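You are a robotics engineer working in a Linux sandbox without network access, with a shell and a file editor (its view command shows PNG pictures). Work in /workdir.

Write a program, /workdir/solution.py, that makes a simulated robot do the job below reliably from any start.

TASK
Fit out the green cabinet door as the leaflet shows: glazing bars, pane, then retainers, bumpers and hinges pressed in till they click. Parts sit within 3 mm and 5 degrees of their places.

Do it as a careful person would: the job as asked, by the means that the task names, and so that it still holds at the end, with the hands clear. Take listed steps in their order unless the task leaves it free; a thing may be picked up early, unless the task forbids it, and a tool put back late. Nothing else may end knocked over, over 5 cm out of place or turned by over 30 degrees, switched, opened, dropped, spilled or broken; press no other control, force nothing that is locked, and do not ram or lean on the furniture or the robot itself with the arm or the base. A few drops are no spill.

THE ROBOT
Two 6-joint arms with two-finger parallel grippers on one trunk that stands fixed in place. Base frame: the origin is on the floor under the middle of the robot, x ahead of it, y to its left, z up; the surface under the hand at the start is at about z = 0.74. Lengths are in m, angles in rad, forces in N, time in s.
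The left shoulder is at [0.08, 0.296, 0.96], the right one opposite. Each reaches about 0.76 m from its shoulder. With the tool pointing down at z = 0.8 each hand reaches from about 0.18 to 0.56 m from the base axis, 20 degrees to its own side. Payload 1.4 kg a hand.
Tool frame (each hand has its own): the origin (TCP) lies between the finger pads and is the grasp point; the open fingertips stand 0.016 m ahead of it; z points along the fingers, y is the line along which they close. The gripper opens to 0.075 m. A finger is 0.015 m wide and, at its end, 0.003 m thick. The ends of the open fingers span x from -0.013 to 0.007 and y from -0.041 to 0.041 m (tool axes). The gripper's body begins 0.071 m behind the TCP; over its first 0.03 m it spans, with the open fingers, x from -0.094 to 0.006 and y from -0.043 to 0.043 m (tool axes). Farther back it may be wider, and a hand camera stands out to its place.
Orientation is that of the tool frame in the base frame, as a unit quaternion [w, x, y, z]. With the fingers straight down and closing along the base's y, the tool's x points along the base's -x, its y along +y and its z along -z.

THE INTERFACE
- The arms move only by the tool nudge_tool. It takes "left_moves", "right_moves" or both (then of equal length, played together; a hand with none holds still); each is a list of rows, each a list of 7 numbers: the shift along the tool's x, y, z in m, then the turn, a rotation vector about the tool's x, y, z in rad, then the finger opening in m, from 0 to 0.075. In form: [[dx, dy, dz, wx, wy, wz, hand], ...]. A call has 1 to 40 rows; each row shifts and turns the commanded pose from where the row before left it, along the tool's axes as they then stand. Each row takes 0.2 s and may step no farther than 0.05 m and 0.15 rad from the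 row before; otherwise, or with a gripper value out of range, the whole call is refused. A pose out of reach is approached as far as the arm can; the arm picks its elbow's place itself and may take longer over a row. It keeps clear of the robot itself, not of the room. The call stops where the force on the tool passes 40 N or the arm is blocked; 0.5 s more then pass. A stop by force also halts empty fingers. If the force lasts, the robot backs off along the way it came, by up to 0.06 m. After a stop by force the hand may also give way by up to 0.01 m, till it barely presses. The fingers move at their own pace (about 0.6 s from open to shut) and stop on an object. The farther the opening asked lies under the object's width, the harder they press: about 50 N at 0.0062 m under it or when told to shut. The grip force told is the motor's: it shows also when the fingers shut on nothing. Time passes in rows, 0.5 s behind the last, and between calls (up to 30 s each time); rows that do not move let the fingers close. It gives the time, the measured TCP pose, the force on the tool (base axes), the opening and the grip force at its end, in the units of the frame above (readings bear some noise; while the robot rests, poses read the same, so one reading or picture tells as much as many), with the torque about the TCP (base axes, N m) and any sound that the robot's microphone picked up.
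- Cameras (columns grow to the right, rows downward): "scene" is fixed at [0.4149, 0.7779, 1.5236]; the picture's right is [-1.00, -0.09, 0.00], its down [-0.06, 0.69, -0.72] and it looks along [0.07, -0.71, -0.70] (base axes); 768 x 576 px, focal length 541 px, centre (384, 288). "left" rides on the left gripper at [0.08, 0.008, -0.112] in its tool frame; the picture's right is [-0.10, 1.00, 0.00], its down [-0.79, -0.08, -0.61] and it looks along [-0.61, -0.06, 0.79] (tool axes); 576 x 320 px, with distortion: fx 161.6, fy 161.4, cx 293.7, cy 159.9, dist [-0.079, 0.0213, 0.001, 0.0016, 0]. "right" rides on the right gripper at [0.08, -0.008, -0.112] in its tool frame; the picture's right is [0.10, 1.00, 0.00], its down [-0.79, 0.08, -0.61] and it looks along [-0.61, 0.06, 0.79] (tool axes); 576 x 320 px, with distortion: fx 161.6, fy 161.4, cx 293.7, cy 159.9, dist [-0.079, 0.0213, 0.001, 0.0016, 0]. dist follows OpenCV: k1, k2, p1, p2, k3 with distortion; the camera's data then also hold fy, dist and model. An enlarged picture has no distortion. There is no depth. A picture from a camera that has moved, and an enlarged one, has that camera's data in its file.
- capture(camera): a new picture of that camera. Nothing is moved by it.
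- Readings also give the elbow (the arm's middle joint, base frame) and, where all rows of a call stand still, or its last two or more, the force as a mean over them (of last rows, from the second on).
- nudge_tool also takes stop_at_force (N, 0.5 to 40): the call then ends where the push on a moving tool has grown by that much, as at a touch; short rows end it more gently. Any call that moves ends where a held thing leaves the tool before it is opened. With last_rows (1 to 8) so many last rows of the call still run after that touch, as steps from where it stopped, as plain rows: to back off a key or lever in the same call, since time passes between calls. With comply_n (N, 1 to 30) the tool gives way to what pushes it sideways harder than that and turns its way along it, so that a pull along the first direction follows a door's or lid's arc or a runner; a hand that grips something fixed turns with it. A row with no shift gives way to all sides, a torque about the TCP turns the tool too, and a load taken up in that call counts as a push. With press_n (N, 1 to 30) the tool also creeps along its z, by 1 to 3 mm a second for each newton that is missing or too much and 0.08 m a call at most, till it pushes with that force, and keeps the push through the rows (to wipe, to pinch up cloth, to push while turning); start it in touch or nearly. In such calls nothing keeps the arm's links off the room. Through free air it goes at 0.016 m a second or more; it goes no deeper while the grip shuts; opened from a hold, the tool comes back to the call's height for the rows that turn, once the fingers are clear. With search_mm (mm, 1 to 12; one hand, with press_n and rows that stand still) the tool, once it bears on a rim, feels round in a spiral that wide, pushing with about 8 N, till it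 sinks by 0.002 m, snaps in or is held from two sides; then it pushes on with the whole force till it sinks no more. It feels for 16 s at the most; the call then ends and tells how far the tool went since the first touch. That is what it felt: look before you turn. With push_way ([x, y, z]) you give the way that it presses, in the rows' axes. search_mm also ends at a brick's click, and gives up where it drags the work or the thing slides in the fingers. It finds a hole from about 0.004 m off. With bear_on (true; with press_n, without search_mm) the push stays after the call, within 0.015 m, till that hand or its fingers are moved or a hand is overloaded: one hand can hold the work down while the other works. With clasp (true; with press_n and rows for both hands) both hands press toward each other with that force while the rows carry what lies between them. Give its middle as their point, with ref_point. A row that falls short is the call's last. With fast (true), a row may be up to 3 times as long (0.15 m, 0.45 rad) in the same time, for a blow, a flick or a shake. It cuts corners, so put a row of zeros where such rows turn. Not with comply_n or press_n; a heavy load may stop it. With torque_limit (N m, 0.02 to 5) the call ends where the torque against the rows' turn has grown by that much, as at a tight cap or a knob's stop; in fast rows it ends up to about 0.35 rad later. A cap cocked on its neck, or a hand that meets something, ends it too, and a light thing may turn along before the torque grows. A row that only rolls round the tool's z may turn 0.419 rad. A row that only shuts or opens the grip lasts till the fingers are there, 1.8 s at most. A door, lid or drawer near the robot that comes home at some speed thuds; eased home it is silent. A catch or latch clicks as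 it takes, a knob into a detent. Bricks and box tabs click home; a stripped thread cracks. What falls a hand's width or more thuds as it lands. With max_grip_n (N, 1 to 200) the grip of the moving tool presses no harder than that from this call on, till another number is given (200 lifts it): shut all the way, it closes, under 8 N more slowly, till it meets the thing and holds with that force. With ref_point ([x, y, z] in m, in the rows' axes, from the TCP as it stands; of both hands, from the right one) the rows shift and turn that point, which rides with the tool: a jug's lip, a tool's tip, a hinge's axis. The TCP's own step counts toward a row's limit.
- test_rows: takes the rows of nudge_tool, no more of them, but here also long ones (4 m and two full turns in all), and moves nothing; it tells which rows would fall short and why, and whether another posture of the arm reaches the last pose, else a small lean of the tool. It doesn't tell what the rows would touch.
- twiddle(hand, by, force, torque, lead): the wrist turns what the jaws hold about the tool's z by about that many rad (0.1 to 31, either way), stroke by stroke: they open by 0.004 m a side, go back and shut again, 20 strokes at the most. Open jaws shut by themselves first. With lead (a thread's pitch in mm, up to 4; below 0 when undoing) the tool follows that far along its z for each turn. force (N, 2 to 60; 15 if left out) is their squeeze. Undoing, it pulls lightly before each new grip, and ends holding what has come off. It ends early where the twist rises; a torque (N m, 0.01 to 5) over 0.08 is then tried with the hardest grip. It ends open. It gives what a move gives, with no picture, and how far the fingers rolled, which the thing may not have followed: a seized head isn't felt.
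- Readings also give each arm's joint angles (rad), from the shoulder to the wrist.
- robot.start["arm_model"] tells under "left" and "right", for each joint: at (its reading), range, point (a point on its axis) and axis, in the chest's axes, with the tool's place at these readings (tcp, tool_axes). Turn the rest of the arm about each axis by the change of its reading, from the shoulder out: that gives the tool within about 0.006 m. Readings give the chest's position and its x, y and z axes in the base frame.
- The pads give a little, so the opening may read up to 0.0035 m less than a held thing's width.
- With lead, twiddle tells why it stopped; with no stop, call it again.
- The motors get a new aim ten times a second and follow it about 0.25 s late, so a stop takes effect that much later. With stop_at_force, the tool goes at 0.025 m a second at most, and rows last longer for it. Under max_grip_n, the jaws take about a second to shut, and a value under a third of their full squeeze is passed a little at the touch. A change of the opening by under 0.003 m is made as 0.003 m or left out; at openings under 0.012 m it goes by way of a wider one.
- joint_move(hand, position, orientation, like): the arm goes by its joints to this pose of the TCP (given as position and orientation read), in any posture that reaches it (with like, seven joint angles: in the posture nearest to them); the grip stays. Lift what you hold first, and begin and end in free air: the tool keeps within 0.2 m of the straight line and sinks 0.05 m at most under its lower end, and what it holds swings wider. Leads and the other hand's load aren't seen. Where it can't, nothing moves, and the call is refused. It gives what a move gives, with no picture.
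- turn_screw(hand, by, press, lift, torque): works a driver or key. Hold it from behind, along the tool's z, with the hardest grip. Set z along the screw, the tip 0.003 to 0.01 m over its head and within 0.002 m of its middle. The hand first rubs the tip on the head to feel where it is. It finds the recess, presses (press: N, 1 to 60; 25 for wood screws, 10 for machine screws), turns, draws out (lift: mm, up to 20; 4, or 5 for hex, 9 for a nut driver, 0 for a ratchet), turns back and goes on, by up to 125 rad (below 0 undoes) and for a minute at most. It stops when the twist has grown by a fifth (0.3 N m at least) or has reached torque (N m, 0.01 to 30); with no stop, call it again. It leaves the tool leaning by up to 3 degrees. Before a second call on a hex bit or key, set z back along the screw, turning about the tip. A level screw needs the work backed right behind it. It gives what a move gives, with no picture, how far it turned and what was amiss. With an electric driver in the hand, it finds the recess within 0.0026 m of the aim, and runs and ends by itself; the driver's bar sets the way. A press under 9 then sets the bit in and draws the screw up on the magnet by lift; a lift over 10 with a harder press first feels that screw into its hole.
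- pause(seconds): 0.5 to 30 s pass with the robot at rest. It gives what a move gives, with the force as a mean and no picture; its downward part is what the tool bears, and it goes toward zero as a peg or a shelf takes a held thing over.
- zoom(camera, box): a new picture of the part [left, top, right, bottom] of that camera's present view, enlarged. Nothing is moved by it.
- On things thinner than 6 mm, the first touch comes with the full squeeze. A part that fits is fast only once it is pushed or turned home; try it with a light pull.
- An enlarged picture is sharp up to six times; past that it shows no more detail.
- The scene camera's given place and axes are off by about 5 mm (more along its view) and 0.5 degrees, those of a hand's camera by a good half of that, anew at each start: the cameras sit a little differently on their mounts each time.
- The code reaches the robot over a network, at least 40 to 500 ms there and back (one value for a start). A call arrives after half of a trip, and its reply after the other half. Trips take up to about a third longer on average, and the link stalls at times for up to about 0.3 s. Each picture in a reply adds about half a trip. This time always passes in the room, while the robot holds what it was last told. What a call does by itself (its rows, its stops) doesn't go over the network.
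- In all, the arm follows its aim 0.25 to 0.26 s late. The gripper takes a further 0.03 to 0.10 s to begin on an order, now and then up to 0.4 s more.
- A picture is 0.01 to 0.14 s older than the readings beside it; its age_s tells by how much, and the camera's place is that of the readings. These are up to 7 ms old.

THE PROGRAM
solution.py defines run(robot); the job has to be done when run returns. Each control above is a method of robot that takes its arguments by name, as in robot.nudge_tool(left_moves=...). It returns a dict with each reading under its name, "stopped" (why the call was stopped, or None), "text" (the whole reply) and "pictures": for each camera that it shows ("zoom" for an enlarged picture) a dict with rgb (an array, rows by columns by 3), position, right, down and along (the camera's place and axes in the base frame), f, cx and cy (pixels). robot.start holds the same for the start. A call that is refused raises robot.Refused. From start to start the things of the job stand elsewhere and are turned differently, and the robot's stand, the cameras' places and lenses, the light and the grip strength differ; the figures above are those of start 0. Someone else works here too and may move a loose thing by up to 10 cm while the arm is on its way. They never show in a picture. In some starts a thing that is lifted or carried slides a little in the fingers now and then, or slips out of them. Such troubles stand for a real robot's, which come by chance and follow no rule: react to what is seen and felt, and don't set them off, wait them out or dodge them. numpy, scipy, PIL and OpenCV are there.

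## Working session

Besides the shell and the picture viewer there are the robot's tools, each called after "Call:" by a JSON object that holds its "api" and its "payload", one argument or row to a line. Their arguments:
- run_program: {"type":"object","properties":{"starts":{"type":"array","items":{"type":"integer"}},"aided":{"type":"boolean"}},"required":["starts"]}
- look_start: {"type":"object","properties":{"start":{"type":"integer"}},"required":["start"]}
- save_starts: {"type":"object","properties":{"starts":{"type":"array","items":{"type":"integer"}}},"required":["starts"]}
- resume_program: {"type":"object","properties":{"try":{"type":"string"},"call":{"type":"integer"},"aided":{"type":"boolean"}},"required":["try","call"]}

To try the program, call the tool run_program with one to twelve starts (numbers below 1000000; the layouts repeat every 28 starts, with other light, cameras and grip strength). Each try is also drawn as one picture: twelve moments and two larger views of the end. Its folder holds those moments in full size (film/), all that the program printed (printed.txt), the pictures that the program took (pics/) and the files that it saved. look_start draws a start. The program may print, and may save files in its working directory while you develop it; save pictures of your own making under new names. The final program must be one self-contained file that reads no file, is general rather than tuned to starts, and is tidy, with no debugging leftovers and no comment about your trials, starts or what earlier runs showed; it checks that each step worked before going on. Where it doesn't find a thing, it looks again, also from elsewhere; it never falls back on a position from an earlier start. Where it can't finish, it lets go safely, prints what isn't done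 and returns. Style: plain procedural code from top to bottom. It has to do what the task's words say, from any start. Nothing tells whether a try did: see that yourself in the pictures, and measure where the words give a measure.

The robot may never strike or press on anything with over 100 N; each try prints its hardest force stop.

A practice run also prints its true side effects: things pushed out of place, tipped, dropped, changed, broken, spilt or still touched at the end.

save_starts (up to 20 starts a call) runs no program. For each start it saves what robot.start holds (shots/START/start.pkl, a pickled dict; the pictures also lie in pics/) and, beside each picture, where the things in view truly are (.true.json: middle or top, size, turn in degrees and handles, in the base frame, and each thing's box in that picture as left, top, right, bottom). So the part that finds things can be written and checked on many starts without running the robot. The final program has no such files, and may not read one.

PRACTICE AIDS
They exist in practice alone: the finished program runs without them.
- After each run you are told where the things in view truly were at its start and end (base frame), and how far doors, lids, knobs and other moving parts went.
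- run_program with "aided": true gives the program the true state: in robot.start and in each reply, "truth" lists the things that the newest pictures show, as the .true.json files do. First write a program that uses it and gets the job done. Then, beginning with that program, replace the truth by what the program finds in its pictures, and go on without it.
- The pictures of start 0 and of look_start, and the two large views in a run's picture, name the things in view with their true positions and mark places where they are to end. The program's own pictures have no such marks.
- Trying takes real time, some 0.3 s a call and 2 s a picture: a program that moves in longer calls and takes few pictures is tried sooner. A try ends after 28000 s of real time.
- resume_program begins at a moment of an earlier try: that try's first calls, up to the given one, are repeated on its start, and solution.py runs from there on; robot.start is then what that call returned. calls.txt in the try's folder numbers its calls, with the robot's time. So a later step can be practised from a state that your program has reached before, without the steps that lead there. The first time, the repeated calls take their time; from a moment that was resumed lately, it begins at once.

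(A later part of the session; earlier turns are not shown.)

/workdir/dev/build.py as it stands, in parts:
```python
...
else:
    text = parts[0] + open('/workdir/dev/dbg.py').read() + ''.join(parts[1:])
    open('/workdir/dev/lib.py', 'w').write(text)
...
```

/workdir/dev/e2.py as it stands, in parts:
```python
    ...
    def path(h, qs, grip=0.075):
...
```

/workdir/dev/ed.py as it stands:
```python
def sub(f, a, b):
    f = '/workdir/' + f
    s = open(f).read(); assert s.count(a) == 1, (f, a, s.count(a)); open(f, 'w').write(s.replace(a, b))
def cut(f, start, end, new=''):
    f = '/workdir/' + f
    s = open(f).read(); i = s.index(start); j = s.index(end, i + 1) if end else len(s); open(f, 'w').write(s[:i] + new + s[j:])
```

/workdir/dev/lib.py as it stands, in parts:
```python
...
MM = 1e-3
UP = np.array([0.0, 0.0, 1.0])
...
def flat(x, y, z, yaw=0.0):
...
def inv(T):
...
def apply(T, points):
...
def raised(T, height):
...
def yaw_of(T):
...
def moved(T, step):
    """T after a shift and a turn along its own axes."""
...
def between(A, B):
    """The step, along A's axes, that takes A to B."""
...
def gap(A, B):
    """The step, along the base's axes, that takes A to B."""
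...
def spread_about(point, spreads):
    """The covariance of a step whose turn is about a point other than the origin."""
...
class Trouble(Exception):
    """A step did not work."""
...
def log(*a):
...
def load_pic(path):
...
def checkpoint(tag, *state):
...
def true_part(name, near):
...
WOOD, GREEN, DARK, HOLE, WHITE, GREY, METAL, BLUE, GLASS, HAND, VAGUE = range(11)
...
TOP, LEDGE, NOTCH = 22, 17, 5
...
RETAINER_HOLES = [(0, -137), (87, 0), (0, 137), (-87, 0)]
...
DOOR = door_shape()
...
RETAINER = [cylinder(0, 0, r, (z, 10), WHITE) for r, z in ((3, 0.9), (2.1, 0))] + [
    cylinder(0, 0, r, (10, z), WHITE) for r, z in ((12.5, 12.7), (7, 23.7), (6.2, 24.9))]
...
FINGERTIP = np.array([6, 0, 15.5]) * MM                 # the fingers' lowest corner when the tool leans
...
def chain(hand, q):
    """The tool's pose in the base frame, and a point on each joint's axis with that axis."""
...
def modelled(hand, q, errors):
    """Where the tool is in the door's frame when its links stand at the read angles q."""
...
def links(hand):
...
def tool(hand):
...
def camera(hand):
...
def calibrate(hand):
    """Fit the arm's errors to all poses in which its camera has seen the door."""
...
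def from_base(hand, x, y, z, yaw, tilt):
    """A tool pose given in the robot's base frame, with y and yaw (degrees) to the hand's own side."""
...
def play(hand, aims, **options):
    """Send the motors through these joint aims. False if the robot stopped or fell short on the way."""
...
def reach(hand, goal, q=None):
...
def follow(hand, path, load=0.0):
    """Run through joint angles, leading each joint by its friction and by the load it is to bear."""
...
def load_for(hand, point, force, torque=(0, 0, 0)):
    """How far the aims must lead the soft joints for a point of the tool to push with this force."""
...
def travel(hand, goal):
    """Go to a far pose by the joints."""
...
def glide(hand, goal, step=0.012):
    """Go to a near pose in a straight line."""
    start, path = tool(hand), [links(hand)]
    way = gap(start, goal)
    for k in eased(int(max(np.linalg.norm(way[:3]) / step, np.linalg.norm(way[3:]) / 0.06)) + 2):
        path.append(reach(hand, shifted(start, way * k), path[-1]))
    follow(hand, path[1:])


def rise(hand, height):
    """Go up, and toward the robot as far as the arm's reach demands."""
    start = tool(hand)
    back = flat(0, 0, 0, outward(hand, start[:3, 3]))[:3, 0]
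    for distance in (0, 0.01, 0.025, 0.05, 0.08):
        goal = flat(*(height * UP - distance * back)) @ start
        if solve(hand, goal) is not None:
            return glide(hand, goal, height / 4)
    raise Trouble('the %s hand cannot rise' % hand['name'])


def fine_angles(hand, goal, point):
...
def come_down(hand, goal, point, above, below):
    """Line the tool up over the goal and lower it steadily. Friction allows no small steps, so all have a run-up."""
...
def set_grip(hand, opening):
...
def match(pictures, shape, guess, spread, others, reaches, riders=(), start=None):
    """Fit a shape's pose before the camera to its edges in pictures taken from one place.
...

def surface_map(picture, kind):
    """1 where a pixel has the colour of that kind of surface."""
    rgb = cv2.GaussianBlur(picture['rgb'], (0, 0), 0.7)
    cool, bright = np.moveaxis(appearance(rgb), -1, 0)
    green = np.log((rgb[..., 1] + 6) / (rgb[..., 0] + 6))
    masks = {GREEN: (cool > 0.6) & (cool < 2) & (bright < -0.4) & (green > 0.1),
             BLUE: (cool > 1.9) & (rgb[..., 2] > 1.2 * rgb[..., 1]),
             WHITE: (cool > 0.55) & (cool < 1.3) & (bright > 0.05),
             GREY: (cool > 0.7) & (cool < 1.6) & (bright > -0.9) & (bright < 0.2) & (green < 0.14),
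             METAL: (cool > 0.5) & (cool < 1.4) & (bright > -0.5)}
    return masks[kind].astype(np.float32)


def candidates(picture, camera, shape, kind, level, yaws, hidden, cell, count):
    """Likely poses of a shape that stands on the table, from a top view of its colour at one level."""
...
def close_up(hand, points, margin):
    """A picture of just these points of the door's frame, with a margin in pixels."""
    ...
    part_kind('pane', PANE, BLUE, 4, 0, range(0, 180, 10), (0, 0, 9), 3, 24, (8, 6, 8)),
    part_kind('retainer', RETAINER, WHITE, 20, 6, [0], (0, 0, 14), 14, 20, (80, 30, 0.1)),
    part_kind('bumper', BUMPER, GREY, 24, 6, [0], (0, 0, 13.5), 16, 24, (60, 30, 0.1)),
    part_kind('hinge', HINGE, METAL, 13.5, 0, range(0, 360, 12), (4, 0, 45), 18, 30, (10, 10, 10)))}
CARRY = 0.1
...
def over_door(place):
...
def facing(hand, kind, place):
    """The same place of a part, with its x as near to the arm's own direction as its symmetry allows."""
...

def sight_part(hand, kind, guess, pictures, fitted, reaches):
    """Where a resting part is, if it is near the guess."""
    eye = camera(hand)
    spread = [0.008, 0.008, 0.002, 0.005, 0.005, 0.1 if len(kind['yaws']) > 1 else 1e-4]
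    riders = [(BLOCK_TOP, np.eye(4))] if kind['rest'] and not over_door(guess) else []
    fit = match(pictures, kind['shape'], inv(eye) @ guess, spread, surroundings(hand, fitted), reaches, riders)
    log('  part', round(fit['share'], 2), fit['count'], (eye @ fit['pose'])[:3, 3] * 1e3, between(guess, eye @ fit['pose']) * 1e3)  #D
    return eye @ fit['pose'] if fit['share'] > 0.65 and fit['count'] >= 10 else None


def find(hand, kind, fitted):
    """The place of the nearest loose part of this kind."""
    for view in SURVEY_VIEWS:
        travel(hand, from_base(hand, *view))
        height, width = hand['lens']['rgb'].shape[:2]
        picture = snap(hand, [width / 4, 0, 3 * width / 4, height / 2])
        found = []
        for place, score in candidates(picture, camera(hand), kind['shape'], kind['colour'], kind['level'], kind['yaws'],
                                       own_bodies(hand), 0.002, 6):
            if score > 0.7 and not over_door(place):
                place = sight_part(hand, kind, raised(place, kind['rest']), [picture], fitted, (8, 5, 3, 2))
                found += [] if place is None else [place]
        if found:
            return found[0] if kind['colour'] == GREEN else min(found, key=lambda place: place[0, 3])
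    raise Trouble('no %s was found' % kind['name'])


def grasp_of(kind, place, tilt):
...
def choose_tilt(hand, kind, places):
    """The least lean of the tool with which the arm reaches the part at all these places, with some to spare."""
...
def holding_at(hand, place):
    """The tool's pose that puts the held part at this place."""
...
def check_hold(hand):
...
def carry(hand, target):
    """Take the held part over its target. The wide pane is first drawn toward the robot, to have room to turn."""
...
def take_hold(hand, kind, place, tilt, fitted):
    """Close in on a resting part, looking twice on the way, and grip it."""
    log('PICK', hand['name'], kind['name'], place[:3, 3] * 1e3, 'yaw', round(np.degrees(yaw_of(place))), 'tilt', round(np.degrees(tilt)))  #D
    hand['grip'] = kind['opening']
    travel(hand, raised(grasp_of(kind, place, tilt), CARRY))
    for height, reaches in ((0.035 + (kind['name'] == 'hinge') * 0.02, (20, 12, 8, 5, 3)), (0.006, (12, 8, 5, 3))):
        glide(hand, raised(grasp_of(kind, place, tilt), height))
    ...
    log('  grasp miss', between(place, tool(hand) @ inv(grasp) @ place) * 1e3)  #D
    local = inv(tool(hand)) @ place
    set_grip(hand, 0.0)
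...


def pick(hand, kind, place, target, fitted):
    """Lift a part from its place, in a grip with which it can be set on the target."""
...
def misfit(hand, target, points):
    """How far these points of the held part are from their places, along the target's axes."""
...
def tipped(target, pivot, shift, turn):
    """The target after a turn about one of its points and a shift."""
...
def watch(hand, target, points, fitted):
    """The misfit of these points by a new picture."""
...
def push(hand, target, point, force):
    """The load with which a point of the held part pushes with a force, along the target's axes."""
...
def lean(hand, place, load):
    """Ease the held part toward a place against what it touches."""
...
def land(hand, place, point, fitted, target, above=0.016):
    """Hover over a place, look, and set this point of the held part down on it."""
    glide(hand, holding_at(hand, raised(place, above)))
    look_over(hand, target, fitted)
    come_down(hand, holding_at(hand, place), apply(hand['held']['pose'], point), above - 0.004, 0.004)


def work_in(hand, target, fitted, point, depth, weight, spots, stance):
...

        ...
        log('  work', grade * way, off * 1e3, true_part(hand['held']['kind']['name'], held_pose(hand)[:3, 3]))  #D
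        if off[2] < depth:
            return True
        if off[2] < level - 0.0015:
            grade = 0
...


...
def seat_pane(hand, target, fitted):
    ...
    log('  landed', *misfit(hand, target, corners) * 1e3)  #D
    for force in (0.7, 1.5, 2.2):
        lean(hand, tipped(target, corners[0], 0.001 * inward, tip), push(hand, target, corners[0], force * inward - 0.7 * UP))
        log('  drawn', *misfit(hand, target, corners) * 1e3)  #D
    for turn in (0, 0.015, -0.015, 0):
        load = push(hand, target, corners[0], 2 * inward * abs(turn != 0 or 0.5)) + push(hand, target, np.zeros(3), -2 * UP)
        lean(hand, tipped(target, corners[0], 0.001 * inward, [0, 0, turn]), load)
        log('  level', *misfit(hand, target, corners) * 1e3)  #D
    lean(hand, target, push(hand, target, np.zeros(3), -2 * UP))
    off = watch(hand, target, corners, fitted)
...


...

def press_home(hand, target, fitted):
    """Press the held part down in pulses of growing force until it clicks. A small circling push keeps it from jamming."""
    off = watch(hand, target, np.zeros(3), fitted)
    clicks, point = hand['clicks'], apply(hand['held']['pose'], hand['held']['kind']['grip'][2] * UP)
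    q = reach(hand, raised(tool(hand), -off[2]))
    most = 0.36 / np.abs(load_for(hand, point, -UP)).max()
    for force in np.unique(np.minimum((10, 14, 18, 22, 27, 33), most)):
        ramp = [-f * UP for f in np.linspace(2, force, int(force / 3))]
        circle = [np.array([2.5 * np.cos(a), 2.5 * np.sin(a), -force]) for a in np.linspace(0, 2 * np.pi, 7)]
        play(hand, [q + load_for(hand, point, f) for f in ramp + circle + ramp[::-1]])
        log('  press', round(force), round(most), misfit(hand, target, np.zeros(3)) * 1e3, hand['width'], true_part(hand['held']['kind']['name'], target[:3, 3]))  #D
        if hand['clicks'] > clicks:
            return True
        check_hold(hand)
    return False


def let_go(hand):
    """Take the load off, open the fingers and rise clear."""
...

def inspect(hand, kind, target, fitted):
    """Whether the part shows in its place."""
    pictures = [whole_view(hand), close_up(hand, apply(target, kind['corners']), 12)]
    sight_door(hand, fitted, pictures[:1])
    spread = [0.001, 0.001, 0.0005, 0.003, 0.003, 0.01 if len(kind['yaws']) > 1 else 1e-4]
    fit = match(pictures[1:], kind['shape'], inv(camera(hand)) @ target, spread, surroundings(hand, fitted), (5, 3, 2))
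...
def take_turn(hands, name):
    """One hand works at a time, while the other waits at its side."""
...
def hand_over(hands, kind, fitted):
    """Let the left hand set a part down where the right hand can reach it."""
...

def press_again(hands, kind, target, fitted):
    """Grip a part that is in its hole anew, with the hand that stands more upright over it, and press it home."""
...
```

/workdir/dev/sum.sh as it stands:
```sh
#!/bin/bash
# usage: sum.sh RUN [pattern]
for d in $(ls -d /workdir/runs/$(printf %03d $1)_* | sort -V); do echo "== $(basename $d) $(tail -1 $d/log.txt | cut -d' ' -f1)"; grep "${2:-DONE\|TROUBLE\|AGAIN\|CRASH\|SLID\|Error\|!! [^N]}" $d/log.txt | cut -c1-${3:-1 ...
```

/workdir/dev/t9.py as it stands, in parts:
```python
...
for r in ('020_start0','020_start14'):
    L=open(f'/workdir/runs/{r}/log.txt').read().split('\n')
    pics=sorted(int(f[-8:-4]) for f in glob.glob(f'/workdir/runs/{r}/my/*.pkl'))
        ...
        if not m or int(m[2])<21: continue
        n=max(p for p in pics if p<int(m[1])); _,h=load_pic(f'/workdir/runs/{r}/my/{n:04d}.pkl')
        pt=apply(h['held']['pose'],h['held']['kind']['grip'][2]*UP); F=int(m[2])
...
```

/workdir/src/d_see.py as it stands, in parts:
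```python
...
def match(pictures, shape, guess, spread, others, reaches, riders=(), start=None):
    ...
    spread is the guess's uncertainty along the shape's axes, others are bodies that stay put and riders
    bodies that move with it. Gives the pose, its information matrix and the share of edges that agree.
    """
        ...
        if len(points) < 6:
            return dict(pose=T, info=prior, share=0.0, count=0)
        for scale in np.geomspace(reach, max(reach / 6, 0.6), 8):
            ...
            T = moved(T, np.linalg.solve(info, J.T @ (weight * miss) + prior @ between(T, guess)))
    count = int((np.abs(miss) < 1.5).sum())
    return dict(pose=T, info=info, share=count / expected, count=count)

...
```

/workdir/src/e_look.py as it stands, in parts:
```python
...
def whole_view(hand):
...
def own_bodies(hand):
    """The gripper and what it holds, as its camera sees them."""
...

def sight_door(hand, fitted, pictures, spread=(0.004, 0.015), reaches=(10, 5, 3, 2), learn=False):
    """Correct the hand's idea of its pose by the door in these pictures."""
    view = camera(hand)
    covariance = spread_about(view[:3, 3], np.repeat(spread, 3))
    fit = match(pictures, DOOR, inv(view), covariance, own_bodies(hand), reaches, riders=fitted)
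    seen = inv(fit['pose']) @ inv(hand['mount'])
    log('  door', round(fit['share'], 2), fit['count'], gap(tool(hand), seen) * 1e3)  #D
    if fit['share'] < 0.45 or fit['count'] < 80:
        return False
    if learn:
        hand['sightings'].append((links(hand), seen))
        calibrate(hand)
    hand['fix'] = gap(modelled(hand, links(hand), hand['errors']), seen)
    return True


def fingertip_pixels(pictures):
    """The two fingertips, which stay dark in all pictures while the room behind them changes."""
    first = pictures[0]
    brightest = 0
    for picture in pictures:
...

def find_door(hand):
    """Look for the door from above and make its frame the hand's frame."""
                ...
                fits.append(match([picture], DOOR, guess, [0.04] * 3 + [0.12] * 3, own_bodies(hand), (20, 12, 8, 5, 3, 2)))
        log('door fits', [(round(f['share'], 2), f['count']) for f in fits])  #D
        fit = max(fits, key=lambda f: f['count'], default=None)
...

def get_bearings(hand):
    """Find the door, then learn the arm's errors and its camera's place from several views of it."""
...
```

View /tmp/m.png

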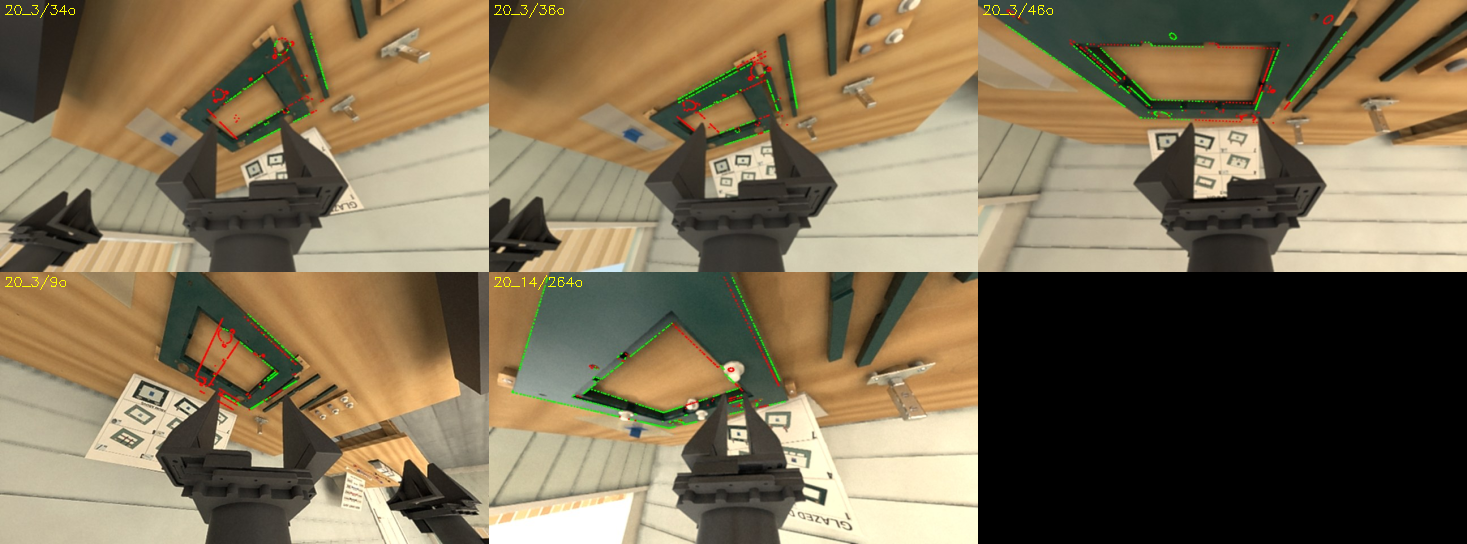

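```bash
cd /workdir; cat > /tmp/p.py <<'E'
import sys; sys.path.insert(0,'/workdir/dev')
from ed import *
sub('src/d_see.py','def surface_map(','''def search(pictures, shape, fit, guess, spread, others, reaches, steps, riders=()):
    """Try to better a fit by matching anew from poses that lie some steps off it."""
    for step in steps:
        for sign in (1, -1):
            other = match(pictures, shape, guess, spread, others, reaches, riders, moved(fit['pose'], sign * np.array(step)))
            fit = other if other['count'] > fit['count'] and other['share'] > fit['share'] else fit
    return fit


def surface_map(''')
cut('src/e_look.py','def sight_door','def fingertip_pixels','''def sight_door(hand, fitted, pictures, spread=(0.004, 0.015), reaches=(10, 5, 3, 2), learn=False):
    """Correct the hand's idea of its pose by the door in these pictures."""
    view, others = camera(hand), own_bodies(hand)
    covariance = spread_about(view[:3, 3], np.repeat(spread, 3))
    fit = max((match(pictures, DOOR, inv(view), covariance, others, reaches[k:], fitted) for k in (0, 1)), key=lambda f: f['count'])
    if fit['share'] < 0.8 and spread[0] > 0.003:
        steps = np.eye(6)[:2] * 1.5 * spread[0]
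        fit = search(pictures, DOOR, fit, inv(view), covariance, others, reaches[1:], steps, fitted)
    seen = inv(fit['pose']) @ inv(hand['mount'])
    log('  door', round(fit['share'], 2), fit['count'], gap(tool(hand), seen) * 1e3)  #D
    if fit['share'] < (0.68 if learn else 0.45) or fit['count'] < 80:
        return False
    if learn:
        hand['sightings'].append((links(hand), seen))
        calibrate(hand)
    hand['fix'] = gap(modelled(hand, links(hand), hand['errors']), seen)
    return True


''')
cut('src/e_look.py','def find_door','def get_bearings','''def fit_door(hand, picture):
    """The best fit of the door anywhere in a picture, or None."""
    eye, others, spread, fits = camera(hand), own_bodies(hand), [0.04] * 3 + [0.12] * 3, []
    steps = np.diag([0.025, 0.025, 0.02, 0, 0, 0.15])[[1, 0, 5, 2, 1, 0]]
    for place, _ in candidates(picture, eye, DOOR, GREEN, TOP * MM, np.radians(range(0, 180, 12)), others, 0.005, 2):
        guess = inv(eye) @ place
        fits.append(match([picture], DOOR, guess, spread, others, (20, 12, 8, 5, 3, 2)))
    if not fits:
        return None
    fit = max(fits, key=lambda f: f['count'])
    fit = search([picture], DOOR, fit, fit['pose'], spread, others, (12, 8, 5, 3, 2), steps)
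    fits = [match([picture], DOOR, fit['pose'] @ flat(0, 0, 0, turn), spread, others, (5, 3, 2)) for turn in (0, np.pi)]
    log('door fits', [(round(f['share'], 2), f['count']) for f in fits])  #D
    return max(fits, key=lambda f: f['count'])


def find_door(hand):
    """Look for the door from above and make its frame the hand's frame."""
    for view in ((0.40, 0.06, 1.0, -30, 12), (0.36, 0.10, 0.96, -20, 20), (0.42, 0.2, 1.0, -50, 20), (0.40, 0.3, 1.0, 0, 15)):
        travel(hand, from_base(hand, *view))
        fit = fit_door(hand, whole_view(hand))
        if fit and fit['share'] > 0.72 and fit['count'] > 200:
            door = camera(hand) @ fit['pose']
            hand['base'] = inv(flat(door[0, 3], door[1, 3], 0, yaw_of(door))) @ hand['base']
            hand['sightings'].append((links(hand), inv(fit['pose']) @ inv(hand['mount'])))
            calibrate(hand)
            return
    raise Trouble('the door was not found')


''')
E
python3 /tmp/p.py; python3 dev/build.py lib; cat > dev/t12.py <<'E'
import sys,glob,re,time; sys.path.insert(0,'/workdir/dev')
from lib import *
import lib
lib.log=lambda *a: print('   ',*a,end='')
for r in sorted(glob.glob('/workdir/runs/0[12][3-90]_*')):
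    for l in open(r+'/log.txt'):
        if 'door fits' in l:
            n=int(l.split('/')[0]); pic,h=load_pic(f'{r}/my/{n:04d}.pkl'); t=time.time()
            print(r[-12:],n,h['name'][0],max(eval(l.split('fits')[1].replace('np.float64',''))),end='')
            f=fit_door(h,pic); d=camera(h)@f['pose']; print(d[:3,3]*1e3,round(np.degrees(yaw_of(d))),round(time.time()-t,1))
E
python3 dev/t12.py
```

```text
1299 lines
s/010_start0 3 l (0.89, 437)    door fits [(0.88, 435), (0.65, 373)][517.7 -37.4   1.4] 2 2.2
/010_start14 3 l (0.88, 307)    door fits [(0.91, 317), (0.67, 284)][541.3 -70.9   7.9] 0 2.0
s/013_start0 3 l (0.9, 458)    door fits [(0.9, 455), (0.68, 384)][517.9 -36.9   1.4] 2 2.1
/013_start14 3 l (0.87, 300)    door fits [(0.88, 296), (0.64, 256)][541.1 -70.9   8.4] 0 2.0
s/015_start0 3 l (0.91, 459)    door fits [(0.92, 458), (0.69, 390)][518.2 -37.3   1.6] 2 2.1
/015_start14 3 l (0.9, 310)    door fits [(0.91, 308), (0.65, 259)][541.3 -70.6   8.3] 0 2.0
s/015_start3 3 l (0.93, 317)    door fits [(0.94, 326), (0.69, 283)][549.8 -57.7   7.8] 2 2.0
s/015_start3 206 r (0.84, 485)    door fits [(0.85, 487), (0.63, 401)][524.8 -46.8  -8.2] -2 2.1
s/018_start0 3 l (0.91, 461)    door fits [(0.91, 461), (0.67, 378)][518.3 -37.    1.5] 2 2.1
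/018_start14 3 l (0.91, 305)    door fits [(0.91, 306), (0.64, 260)][540.5 -70.6   7.7] 0 2.0
s/018_start3 3 l (0.94, 329)    door fits [(0.95, 332), (0.69, 273)][549.8 -57.1   7.7] 2 2.0
s/018_start3 272 r (0.82, 462)    door fits [(0.82, 463), (0.6, 387)][524.9 -46.5  -8.3] -2 2.2
s/018_start7 3 l (0.92, 420)    door fits [(0.68, 351), (0.92, 423)][544.6 -42.7  -6.5] -4 2.1
s/019_start0 3 l (0.91, 459)    door fits [(0.92, 458), (0.69, 390)][518.2 -37.3   1.6] 2 2.1
/019_start14 3 l (0.88, 302)    door fits [(0.88, 296), (0.64, 256)][541.1 -70.9   8.4] 0 1.9
s/019_start3 3 l (0.95, 327)    door fits [(0.93, 324), (0.68, 274)][549.8 -57.1   7.6] 2 2.0
s/020_start0 9 r (0.83, 424)    door fits [(0.84, 427), (0.61, 359)][543.9 -43.   -1.4] -2 2.1
s/020_start0 34 l (0.91, 449)    door fits [(0.91, 449), (0.68, 382)][518.2 -36.9   1.5] 2 2.2
/020_start14 9 r (0.86, 507)    door fits [(0.86, 507), (0.64, 417)][535.1 -53.5  -1.5] 2 2.3
/020_start14 34 l (0.92, 328)    door fits [(0.92, 322), (0.66, 271)][540.7 -70.7   7.9] 0 2.0
s/020_start3 9 r (0.8, 458)    door fits [(0.8, 457), (0.59, 387)][525.6 -47.6  -8.2] -2 2.3
s/020_start3 34 l (0.46, 250)    door fits [(0.95, 320), (0.7, 274)][549.7 -58.3   7.8] 2 2.1
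s/020_start3 36 l (0.68, 339)    door fits [(0.96, 451), (0.75, 392)][549.9 -59.2  12.6] 2 2.1
s/020_start5 9 r (0.9, 504)    door fits [(0.89, 504), (0.68, 431)][534.5 -38.5  -0.7] 2 2.2
s/020_start5 34 l (0.9, 442)    door fits [(0.9, 441), (0.7, 390)][532.4 -34.   -5.5] 1 2.2
```

```bash
cd /workdir; cat > /tmp/p.py <<'E'
import sys; sys.path.insert(0,'/workdir/dev')
from ed import *
sub('src/c_arm.py','''    follow(hand, path[1:])


''','''    follow(hand, path[1:])
    return path[-1]


def hover(hand, goal):
    """Glide through free air, and take what the joints then lack as an error in the motors' aim."""
    lack = glide(hand, goal) - links(hand)
    drift = np.sign(lack) * np.clip(np.abs(lack) - 0.004, 0, 0.03)
    log('  hover', lack * 1e3) if np.abs(lack).max() > 0.01 else None  #D
    if drift.any():
        hand.update(aim=hand['aim'] - drift, aim_pose=chain(hand, hand['aim'] - drift)[0], adrift=True)


''')
sub('src/f_pick.py',"(0, 0, 14), 14, 20,","(-1.5, 0, 14), 14, 21,")
sub('src/f_pick.py',"(0, 0, 13.5), 16, 24,","(-1.5, 0, 13.5), 16, 24,")
sub('src/f_pick.py',"def sight_part(hand, kind, guess, pictures, fitted, reaches):","def sight_part(hand, kind, guess, pictures, fitted, reaches, share):")
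sub('src/f_pick.py',"fit['share'] > 0.65 and","fit['share'] > share and")
sub('src/f_pick.py',"[picture], fitted, (8, 5, 3, 2))","[picture], fitted, (8, 5, 3, 2), 0.65)")
cut('src/f_pick.py',"    hand['grip'] = kind['opening']\n    travel","    local = inv(tool(hand)) @ place",'''    if hand['grip'] != kind['opening']:
        set_grip(hand, kind['opening'])
    travel(hand, raised(grasp_of(kind, place, tilt), CARRY))
    for height in (0.035 + (kind['name'] == 'hinge') * 0.02, 0.007, 0.012, 0.012):
        hover(hand, raised(grasp_of(kind, place, tilt), height))
        if over_door(place):
            sight_door(hand, fitted, [whole_view(hand)])
        pictures = [close_up(hand, apply(place, kind['corners']), 12)]
        place = sight_part(hand, kind, place, pictures, fitted, (20, 12, 8, 5, 3)[height < 0.02:], 0.45)
        if place is None:
            raise Trouble('the %s is no longer where it was' % kind['name'])
        place = flat(*place[:3, 3], yaw_of(place))
        grasp = grasp_of(kind, place, tilt)
        if height < 0.02:
            come_down(hand, grasp, FINGERTIP, 0.006, 0.0005)
            miss = apply(inv(place) @ tool(hand), FINGERTIP) - kind['grip']
            log('  grasp miss', miss * 1e3)  #D
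            if (np.abs(miss) < [0.0035, 0.0025, 0.0025]).all():
                break
''')
sub('src/g_fit.py',"    glide(hand, holding_at(hand, raised(place, above)))\n","    hover(hand, holding_at(hand, raised(place, above)))\n")
sub('src/g_fit.py',"""        if off[2] < depth:
            return True
""","""        if np.linalg.norm(off[:2] * free) > 0.01:
            return False
        if off[2] < depth:
            return np.linalg.norm(off[:2] * free) < 0.004
""")
cut('src/g_fit.py','def press_home','def let_go','''def press_home(hand, target, fitted):
    """Press the held part down in short pulses of growing force until it clicks."""
    off = watch(hand, target, np.zeros(3), fitted)
    clicks, point = hand['clicks'], apply(hand['held']['pose'], hand['held']['kind']['grip'][2] * UP)
    q, load = reach(hand, raised(tool(hand), -off[2])), load_for(hand, point, -UP)
    per_newton = gap(chain(hand, q)[0], chain(hand, q + load)[0])
    step = min(0.042 / np.linalg.norm(per_newton[:3]), 0.13 / np.linalg.norm(per_newton[3:]))
    for force in (16, 23, 30, 36):
        ramp = np.linspace(1, force, int(force / step) + 2)
        play(hand, [q + load * f for f in np.r_[ramp, ramp[::-1]]])
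        log('  press', round(force), len(ramp), misfit(hand, target, np.zeros(3)) * 1e3, hand['width'], true_part(hand['held']['kind']['name'], target[:3, 3]))  #D
        if hand['clicks'] > clicks:
            return True
        check_hold(hand)
    return False


''')
sub('src/g_fit.py',"""    pictures = [whole_view(hand), close_up(hand, apply(target, kind['corners']), 12)]
    sight_door(hand, fitted, pictures[:1])
""","""    pictures = [whole_view(hand), close_up(hand, apply(target, kind['corners']), 12)]
    sight_door(hand, fitted + [(kind['shape'], target)], pictures, (0.003, 0.01), (6, 4, 3, 2))
""")
cut('src/h_run.py','def press_again','STEPS =','''def back_off(hands):
    """After a mishap, bring the empty hands up to a safe height."""
    for hand in hands.values():
        if not hand['held'] and apply(tool(hand), FINGERTIP)[2] < CARRY - 0.01:
            let_go(hand)
            rise(hand, CARRY - 0.025)


def put_in(hands, name, kind, target, fitted):
    """Fetch a part and set it in its place. True if it needs no more pressing."""
    seat = {GREEN: seat_bar, BLUE: seat_pane}.get(kind['colour'], seat_peg)
    staged = hand_over(hands, kind, fitted) if name == 'right' and kind['name'] == 'hinge' else None
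    hand = take_turn(hands, name)
    target = facing(hand, kind, target)
    pick(hand, kind, find(hand, kind, fitted) if staged is None else staged, target, fitted)
    carry(hand, target)
    checkpoint('carried%d' % len(fitted), hands['left'], hands['right'], target, fitted)  #D
    for _ in range(5):
        if seat(hand, target, fitted):
            break
        log('AGAIN')  #D
    else:
        raise Trouble('the %s would not go in' % kind['name'])
    fast = seat is not seat_peg or press_home(hand, target, fitted)
    let_go(hand)
    inspect(hand, kind, target, fitted)
    rise(hand, CARRY - 0.035)
    return fast


def press_again(hands, kind, target, fitted):
    """Grip a part that is in its hole anew, with the hand that stands more upright over it, and press it home."""
    hand = take_turn(hands, 'left' if target[1, 3] > 0.05 else 'right')
    target = facing(hand, kind, target)
    take_hold(hand, kind, target, choose_tilt(hand, kind, [target]), fitted)
    clicked = press_home(hand, target, fitted)
    let_go(hand)
    rise(hand, CARRY - 0.035)
    return clicked


def fit_part(hands, name, kind, target, fitted):
    """Put a part in and make it fast, trying again after a mishap."""
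    placed = False
    for _ in range(7):
        try:
            fast = press_again(hands, kind, target, fitted) if placed else put_in(hands, name, kind, target, fitted)
            placed = True
            if fast:
                log('DONE', kind['name'], true_part(kind['name'], target[:3, 3]))  #D
                fitted.append((kind['shape'], target))
                checkpoint('done%d' % len(fitted), hands['left'], hands['right'], fitted)  #D
                return
        except Trouble as trouble:
            log('TROUBLE', trouble)  #D
            if any(hand['held'] for hand in hands.values()):
                raise
            back_off(hands)
    raise Trouble('the %s could not be fitted' % kind['name'])


''')
sub('src/g_fit.py',"    for force in (0.7, 1.5, 2.2):\n        lean(hand, tipped(target, corners[0], 0.001 * inward, tip), push(hand, target, corners[0], force * inward - 0.7 * UP))","    for force in (0.9, 1.7, 2.4):\n        lean(hand, tipped(target, corners[0], 0.001 * inward, tip), push(hand, target, corners[0], force * inward - 1.1 * UP))")
sub('src/g_fit.py',"2 * inward * abs(turn != 0 or 0.5)) + push(hand, target, np.zeros(3), -2 * UP)","(2 if turn else 1) * inward) + push(hand, target, np.zeros(3), -2.6 * UP)")
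sub('src/g_fit.py',"lean(hand, target, push(hand, target, np.zeros(3), -2 * UP))","lean(hand, target, push(hand, target, np.zeros(3), -2.6 * UP))")
E
python3 /tmp/p.py; python3 dev/build.py dev; python3 - <<'E'
import sys,time; sys.path.insert(0,'/workdir/dev')
from lib import *
import lib
lib.log=print
p,h=load_pic('/workdir/runs/020_start14/my/0264.pkl'); p2,_=load_pic('/workdir/runs/020_start14/my/0265.pkl')
fitted=[(RETAINER,flat(x*MM,y*MM,.012)) for x,y in RETAINER_HOLES[:3]]
fix=h['fix']
for a in (dict(),dict(spread=(.003,.01),reaches=(6,4,3,2))):
  for pics in ([p],[p,p2]):
    h['fix']=fix; t=time.time(); sight_door(h,fitted,pics,**a); print(time.time()-t)
E
```

```text
1336 lines
  door 0.73 557 [-0.3  4.6 -1.1 -5.2  1.7 -2.3]
0.6394438743591309
  door 0.71 642 [-0.5  0.1 -0.5  0.7 -0.3 -1.7]
0.9406712055206299
  door 0.73 543 [-0.4 -0.2 -0.8  0.2  1.4 -1.6]
0.23329854011535645
  door 0.71 633 [-0.5  0.1 -0.5  0.7 -0.2 -1.7]
0.3431386947631836
```

```bash
cd /workdir; cat > /tmp/p.py <<'E'
import sys; sys.path.insert(0,'/workdir/dev')
from ed import *
sub('src/d_see.py',"return dict(pose=T, info=prior, share=0.0, count=0)","return dict(pose=T, share=0.0, count=0, score=0.0)")
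sub('src/d_see.py',"""    count = int((np.abs(miss) < 1.5).sum())
    return dict(pose=T, info=info, share=count / expected, count=count)""","""    count, away = int((np.abs(miss) < 1.5).sum()), between(T, guess)
    score = count * np.sqrt(count / expected) * np.exp(-0.07 * np.sqrt(away @ prior @ away))
    return dict(pose=T, share=count / expected, count=count, score=score)""")
sub('src/d_see.py',"Gives the pose, its information matrix and the share of edges that agree.","Gives the pose, the share and count of edges that agree, and a score.")
sub('src/d_see.py',"            fit = other if other['count'] > fit['count'] and other['share'] > fit['share'] else fit\n","            fit = best_of([fit, other])\n")
sub('src/d_see.py',"def search(","def best_of(fits):\n    return max(fits, key=lambda fit: fit['score'])\n\n\ndef search(")
sub('src/e_look.py',"spread=(0.004, 0.015), reaches=(10, 5, 3, 2), learn","spread=(0.003, 0.012), reaches=(9, 5, 3, 2), learn")
sub('src/e_look.py',"fit = max((match(pictures, DOOR, inv(view), covariance, others, reaches[k:], fitted) for k in (0, 1)), key=lambda f: f['count'])","fit = best_of(match(pictures, DOOR, inv(view), covariance, others, reaches[k:], fitted) for k in (0, 1))")
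sub('src/e_look.py',"if fit['share'] < 0.8 and spread[0] > 0.003:","if fit['share'] < 0.8 and spread[0] > 0.01:")
sub('src/e_look.py',"    fit = max(fits, key=lambda f: f['count'])\n    fit = search([picture], DOOR, fit, fit['pose'], spread,","    fit = best_of(fits)\n    fit = search([picture], DOOR, fit, fit['pose'], spread,")
sub('src/e_look.py',"    return max(fits, key=lambda f: f['count'])","    return best_of(fits)")
sub('src/g_fit.py',"pictures, (0.003, 0.01), (6, 4, 3, 2))","pictures)")
E
python3 /tmp/p.py; python3 dev/build.py dev; python3 dev/t12.py | grep -v '(0.[89]'
```

```text
1341 lines
```

Call:
{"api": "run_program", "payload": {
  "starts": [1,2,3,4,5,6],
  "aided": true
}}

```text
start 1: the program ran to its end; ended at 1211 s after 753 calls; force stops 1, the hardest at 40 N; side effects: none; picture: runs/021_start1/film.png
truly, at the start (base frame, m): long glazing bar middle [0.5, 0.211, 0.746], turned 0.0 degrees; short glazing bar middle [0.496, 0.253, 0.746], turned -88.0 degrees; short glazing bar middle [0.49, 0.169, 0.746], turned -93.0 degrees; clear pane middle [0.656, -0.392, 0.757], turned -19.0 degrees; glass retainer middle [0.373, 0.402, 0.758], turned -86.0 degrees; glass retainer middle [0.425, 0.406, 0.758], turned -86.0 degrees; glass retainer middle [0.477, 0.41, 0.758], turned -86.0 degrees; glass retainer middle [0.376, 0.354, 0.758], turned -86.0 degrees; stem bumper middle [0.428, 0.358, 0.757], turned -86.0 degrees; stem bumper middle [0.48, 0.362, 0.757], turned -86.0 degrees; cup hinge middle [0.713, 0.276, 0.78], turned -88.0 degrees; cup hinge middle [0.638, 0.318, 0.78], turned -63.0 degrees; green door frame middle [0.535, -0.05, 0.751], turned -90.0 degrees; fittings block middle [0.426, 0.382, 0.748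], turned -86.0 degrees
truly, at the end (base frame, m): long glazing bar middle [0.535, -0.05, 0.751], turned -90.0 degrees; short glazing bar middle [0.535, -0.009, 0.751], turned -90.0 degrees; short glazing bar middle [0.536, -0.092, 0.751], turned -90.0 degrees; clear pane middle [0.535, -0.049, 0.774], turned 90.0 degrees; glass retainer middle [0.536, -0.187, 0.765], turned -148.0 degrees; glass retainer middle [0.536, 0.087, 0.765], turned -133.0 degrees; glass retainer middle [0.449, -0.05, 0.765], turned -145.0 degrees; glass retainer middle [0.623, -0.05, 0.765], turned -132.0 degrees; stem bumper middle [0.431, -0.205, 0.763], turned -152.0 degrees; stem bumper middle [0.431, 0.105, 0.763], turned -122.0 degrees; cup hinge middle [0.643, 0.06, 0.79], turned -90.0 degrees; cup hinge middle [0.643, -0.16, 0.79], turned -90.0 degrees; fittings block middle [0.419, 0.382, 0.748], turned -85.0 degrees

start 2: the program ran to its end; ended at 1033 s after 651 calls; force stops 0; side effects: none; picture: runs/021_start2/film.png
truly, at the start (base frame, m): long glazing bar middle [0.406, 0.196, 0.746], turned -6.0 degrees; short glazing bar middle [0.445, 0.242, 0.746], turned -88.0 degrees; short glazing bar middle [0.538, 0.295, 0.746], turned -87.0 degrees; clear pane middle [0.503, -0.374, 0.757], turned 19.0 degrees; glass retainer middle [0.393, 0.441, 0.758], turned -103.0 degrees; glass retainer middle [0.444, 0.429, 0.758], turned -103.0 degrees; glass retainer middle [0.494, 0.417, 0.758], turned -103.0 degrees; glass retainer middle [0.382, 0.394, 0.758], turned -103.0 degrees; stem bumper middle [0.433, 0.383, 0.757], turned -103.0 degrees; stem bumper middle [0.483, 0.371, 0.757], turned -103.0 degrees; cup hinge middle [0.685, 0.274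, 0.78], turned -95.0 degrees; cup hinge middle [0.624, 0.384, 0.78], turned -122.0 degrees; fittings block middle [0.438, 0.406, 0.748], turned -103.0 degrees; green door frame middle [0.535, -0.05, 0.751], turned -90.0 degrees
truly, at the end (base frame, m): long glazing bar middle [0.535, -0.05, 0.751], turned -90.0 degrees; short glazing bar middle [0.535, -0.091, 0.751], turned -90.0 degrees; short glazing bar middle [0.535, -0.009, 0.751], turned -90.0 degrees; clear pane middle [0.535, -0.051, 0.774], turned 90.0 degrees; glass retainer middle [0.622, -0.05, 0.765], turned -160.0 degrees; glass retainer middle [0.534, 0.087, 0.765], turned -147.0 degrees; glass retainer middle [0.448, -0.05, 0.765], turned -162.0 degrees; glass retainer middle [0.535, -0.187, 0.765], turned -162.0 degrees; stem bumper middle [0.43, -0.206, 0.763], turned -170.0 degrees; stem bumper middle [0.429, 0.104, 0.763], turned -141.0 degrees; cup hinge middle [0.685, 0.274, 0.78], turned -95.0 degrees; green door frame middle [0.535, -0.05, 0.751], turned -90.0 degrees; fittings block middle [0.437, 0.407, 0.748], turned -104.0 degrees
Stopped: the bumper could not be fitted. Not done: bumper, hinge, hinge.

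start 3: the program ran to its end; ended at 1110 s after 649 calls; force stops 0; side effects: none; picture: runs/021_start3/film.png
truly, at the start (base frame, m): long glazing bar middle [0.521, 0.196, 0.746], turned -2.0 degrees; short glazing bar middle [0.516, 0.152, 0.746], turned -90.0 degrees; short glazing bar middle [0.457, 0.291, 0.746], turned -85.0 degrees; clear pane middle [0.436, -0.38, 0.757], turned -5.0 degrees; glass retainer middle [0.39, 0.399, 0.758], turned -92.0 degrees; glass retainer middle [0.442, 0.398, 0.758], turned -92.0 degrees; glass retainer middle [0.494, 0.396, 0.758], turned -92.0 degrees; glass retainer middle [0.388, 0.352, 0.758], turned -92.0 degrees; stem bumper middle [0.44, 0.35, 0.757], turned -92.0 degrees; stem bumper middle [0.492, 0.348, 0.757], turned -92.0 degrees; cup hinge middle [0.711, 0.226, 0.78], turned -79.0 degrees; cup hinge middle [0.61, 0.361, 0.78], turned -91.0 degrees; green door frame middle [0.535, -0.05, 0.751], turned -90.0 degrees; fittings block middle [0.441, 0.374, 0.748], turned -92.0 degrees
truly, at the end (base frame, m): long glazing bar middle [0.534, -0.05, 0.751], turned -90.0 degrees; short glazing bar middle [0.535, -0.091, 0.751], turned -90.0 degrees; short glazing bar middle [0.534, -0.009, 0.751], turned -90.0 degrees; clear pane middle [0.535, -0.05, 0.774], turned 90.0 degrees; glass retainer middle [0.622, -0.05, 0.765], turned -142.0 degrees; glass retainer middle [0.534, 0.086, 0.765], turned -131.0 degrees; glass retainer middle [0.448, -0.051, 0.765], turned -147.0 degrees; glass retainer middle [0.535, -0.188, 0.765], turned -147.0 degrees; stem bumper middle [0.43, -0.206, 0.763], turned -155.0 degrees; stem bumper middle [0.429, 0.104, 0.763], turned -126.0 degrees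; cup hinge middle [0.642, 0.06, 0.79], turned -90.0 degrees; cup hinge middle [0.642, -0.16, 0.79], turned -90.0 degrees; fittings block middle [0.436, 0.374, 0.748], turned -93.0 degrees

start 4: the program ran to its end; ended at 1020 s after 766 calls; force stops 0; side effects: none; picture: runs/021_start4/film.png
truly, at the start (base frame, m): long glazing bar middle [0.538, 0.189, 0.746], turned 1.0 degrees; short glazing bar middle [0.502, 0.253, 0.746], turned -86.0 degrees; short glazing bar middle [0.483, 0.318, 0.746], turned -92.0 degrees; clear pane middle [0.459, -0.384, 0.757], turned 7.0 degrees; glass retainer middle [0.38, 0.436, 0.758], turned -99.0 degrees; glass retainer middle [0.432, 0.427, 0.758], turned -99.0 degrees; glass retainer middle [0.483, 0.419, 0.758], turned -99.0 degrees; glass retainer middle [0.373, 0.388, 0.758], turned -99.0 degrees; stem bumper middle [0.424, 0.38, 0.757], turned -99.0 degrees; stem bumper middle [0.475, 0.371, 0.757], turned -99.0 degrees; cup hinge middle [0.626, 0.266, 0.78], turned -77.0 degrees; cup hinge middle [0.672, 0.382, 0.78], turned -102.0 degrees; fittings block middle [0.428, 0.403, 0.748], turned -99.0 degrees; green door frame middle [0.535, -0.05, 0.751], turned -90.0 degrees
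truly, at the end (base frame, m): long glazing bar middle [0.534, -0.049, 0.751], turned -90.0 degrees; short glazing bar middle [0.535, -0.091, 0.751], turned -90.0 degrees; short glazing bar middle [0.534, -0.008, 0.751], turned -90.0 degrees; clear pane middle [0.535, -0.05, 0.774], turned 90.0 degrees; glass retainer middle [0.621, -0.049, 0.765], turned -151.0 degrees; glass retainer middle [0.534, 0.088, 0.765], turned -143.0 degrees; glass retainer middle [0.447, -0.049, 0.765], turned -157.0 degrees; glass retainer middle [0.534, -0.186, 0.765], turned -162.0 degrees; stem bumper middle [0.429, -0.204, 0.763], turned -164.0 degrees; stem bumper middle [0.429, 0.106, 0.763], turned -133.0 degrees; cup hinge middle [0.642, -0.159, 0.79], turned -90.0 degrees; cup hinge middle [0.642, 0.061, 0.79], turned -89.0 degrees; fittings block middle [0.419, 0.403, 0.748], turned -97.0 degrees

start 5: the program ran to its end; ended at 1139 s after 662 calls; force stops 0; side effects: none; picture: runs/021_start5/film.png
truly, at the start (base frame, m): long glazing bar middle [0.462, 0.194, 0.746], turned -3.0 degrees; short glazing bar middle [0.443, 0.243, 0.746], turned -97.0 degrees; short glazing bar middle [0.49, 0.284, 0.746], turned -91.0 degrees; clear pane middle [0.577, -0.405, 0.757], turned -28.0 degrees; glass retainer middle [0.422, 0.384, 0.758], turned -65.0 degrees; glass retainer middle [0.47, 0.406, 0.758], turned -65.0 degrees; glass retainer middle [0.517, 0.428, 0.758], turned -65.0 degrees; glass retainer middle [0.443, 0.341, 0.758], turned -65.0 degrees; stem bumper middle [0.49, 0.363, 0.757], turned -65.0 degrees; stem bumper middle [0.537, 0.385, 0.757], turned -65.0 degrees; cup hinge middle [0.614, 0.26, 0.78], turned -97.0 degrees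; cup hinge middle [0.608, 0.401, 0.78], turned -83.0 degrees; green door frame middle [0.535, -0.05, 0.751], turned -90.0 degrees; fittings block middle [0.48, 0.385, 0.748], turned -65.0 degrees
truly, at the end (base frame, m): long glazing bar middle [0.535, -0.05, 0.751], turned -90.0 degrees; short glazing bar middle [0.535, -0.091, 0.751], turned -90.0 degrees; short glazing bar middle [0.534, -0.009, 0.751], turned -90.0 degrees; clear pane middle [0.535, -0.05, 0.774], turned 90.0 degrees; glass retainer middle [0.535, -0.187, 0.765], turned -123.0 degrees; glass retainer middle [0.534, 0.087, 0.765], turned -101.0 degrees; glass retainer middle [0.448, -0.05, 0.765], turned -121.0 degrees; glass retainer middle [0.622, -0.049, 0.765], turned -101.0 degrees; stem bumper middle [0.43, -0.205, 0.763], turned -125.0 degrees; stem bumper middle [0.429, 0.105, 0.763], turned -101.0 degrees; cup hinge middle [0.642, 0.061, 0.79], turned -90.0 degrees; cup hinge middle [0.642, -0.159, 0.79], turned -90.0 degrees; fittings block middle [0.476, 0.383, 0.748], turned -65.0 degrees

start 6: the program ran to its end; ended at 254 s after 196 calls; force stops 0; side effects: long bar is still touched; picture: runs/021_start6/film.png
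truly, at the start (base frame, m): long glazing bar middle [0.491, 0.185, 0.746], turned 0.0 degrees; short glazing bar middle [0.485, 0.25, 0.746], turned -94.0 degrees; short glazing bar middle [0.501, 0.3, 0.746], turned -86.0 degrees; clear pane middle [0.536, -0.375, 0.757], turned -15.0 degrees; glass retainer middle [0.401, 0.411, 0.758], turned -80.0 degrees; glass retainer middle [0.452, 0.42, 0.758], turned -80.0 degrees; glass retainer middle [0.503, 0.429, 0.758], turned -80.0 degrees; glass retainer middle [0.41, 0.363, 0.758], turned -80.0 degrees; stem bumper middle [0.461, 0.373, 0.757], turned -80.0 degrees; stem bumper middle [0.512, 0.382, 0.757], turned -80.0 degrees; cup hinge middle [0.7, 0.268, 0.78], turned -76.0 degrees; cup hinge middle [0.657, 0.357, 0.78], turned -106.0 degrees; green door frame middle [0.535, -0.05, 0.751], turned -90.0 degrees; fittings block middle [0.457, 0.396, 0.748], turned -80.0 degrees
truly, at the end (base frame, m): long glazing bar middle [0.532, 0.049, 0.766], turned -90.0 degrees; short glazing bar middle [0.485, 0.25, 0.746], turned -94.0 degrees; short glazing bar middle [0.501, 0.3, 0.746], turned -86.0 degrees; clear pane middle [0.536, -0.375, 0.757], turned -15.0 degrees; glass retainer middle [0.401, 0.411, 0.758], turned -80.0 degrees; glass retainer middle [0.452, 0.42, 0.758], turned -80.0 degrees; glass retainer middle [0.503, 0.429, 0.758], turned -80.0 degrees; glass retainer middle [0.41, 0.363, 0.758], turned -80.0 degrees; stem bumper middle [0.461, 0.373, 0.757], turned -80.0 degrees; stem bumper middle [0.512, 0.382, 0.757], turned -80.0 degrees; cup hinge middle [0.7, 0.268, 0.78], turned -76.0 degrees; cup hinge middle [0.657, 0.357, 0.78], turned -106.0 degrees; green door frame middle [0.535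, -0.05, 0.751], turned -90.0 degrees; leaflet middle [0.83, -0.037, 0.873], turned -95.0 degrees; fittings block middle [0.457, 0.396, 0.748], turned -80.0 degrees
Stopped: the long bar would not go in. Not done: long bar, short bar, short bar, pane, retainer, retainer, retainer, retainer, bumper, bumper, hinge, hinge.
```

```bash
cd /workdir; cp solution.py dev/sol_021.py; dev/sum.sh 21 'TROUBLE\|AGAIN\|CRASH\|SLID\|Error\|!! [^N]\|PICK right ret\|PICK right bum\|thud' 140 | grep -v 'blocked'; echo; for s in 1 2 3 4 5; do echo -n "$s: "; grep -B1 "press" runs/021_start$s/log.txt | grep -A1 'snap' | grep press | awk '{printf "%s ", $3}'; echo -n " blocked: "; grep -c blocked runs/021_start$s/log.txt; done
```

```text
== 021_start1 753/1211s
185/291s AGAIN
216/333s AGAIN
438/696s  !! stopped (left hand): the force on the tool passed its limit at 40 N (the readings are from after the stop); the commanded pose 
== 021_start2 
651/1033s CRASH Traceback (most recent call last):
== 021_start3 649/1110s
574/986s SLID
== 021_start4 766/1020s
192/247s AGAIN
333/424s AGAIN
489/651s TROUBLE the retainer is not in the fingers
== 021_start5 662/1138s
== 021_start6 
93/135s AGAIN
126/173s AGAIN
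129/175s SLID
142/192s AGAIN
158/211s AGAIN
196/254s AGAIN
196/254s TROUBLE the long bar would not go in
196/254s CRASH on.py", line 1298, in fit_part

1: 16 30 16 30 36 30 30 30  blocked: 5
2: 30 23 30 23 16  blocked: 1
3: 23 23 23 30 36 30 16 16  blocked: 2
4: 23 23 23 30 16 30 23 30  blocked: 1
5: 16 23 16 36 30 30 16 23  blocked: 3
```

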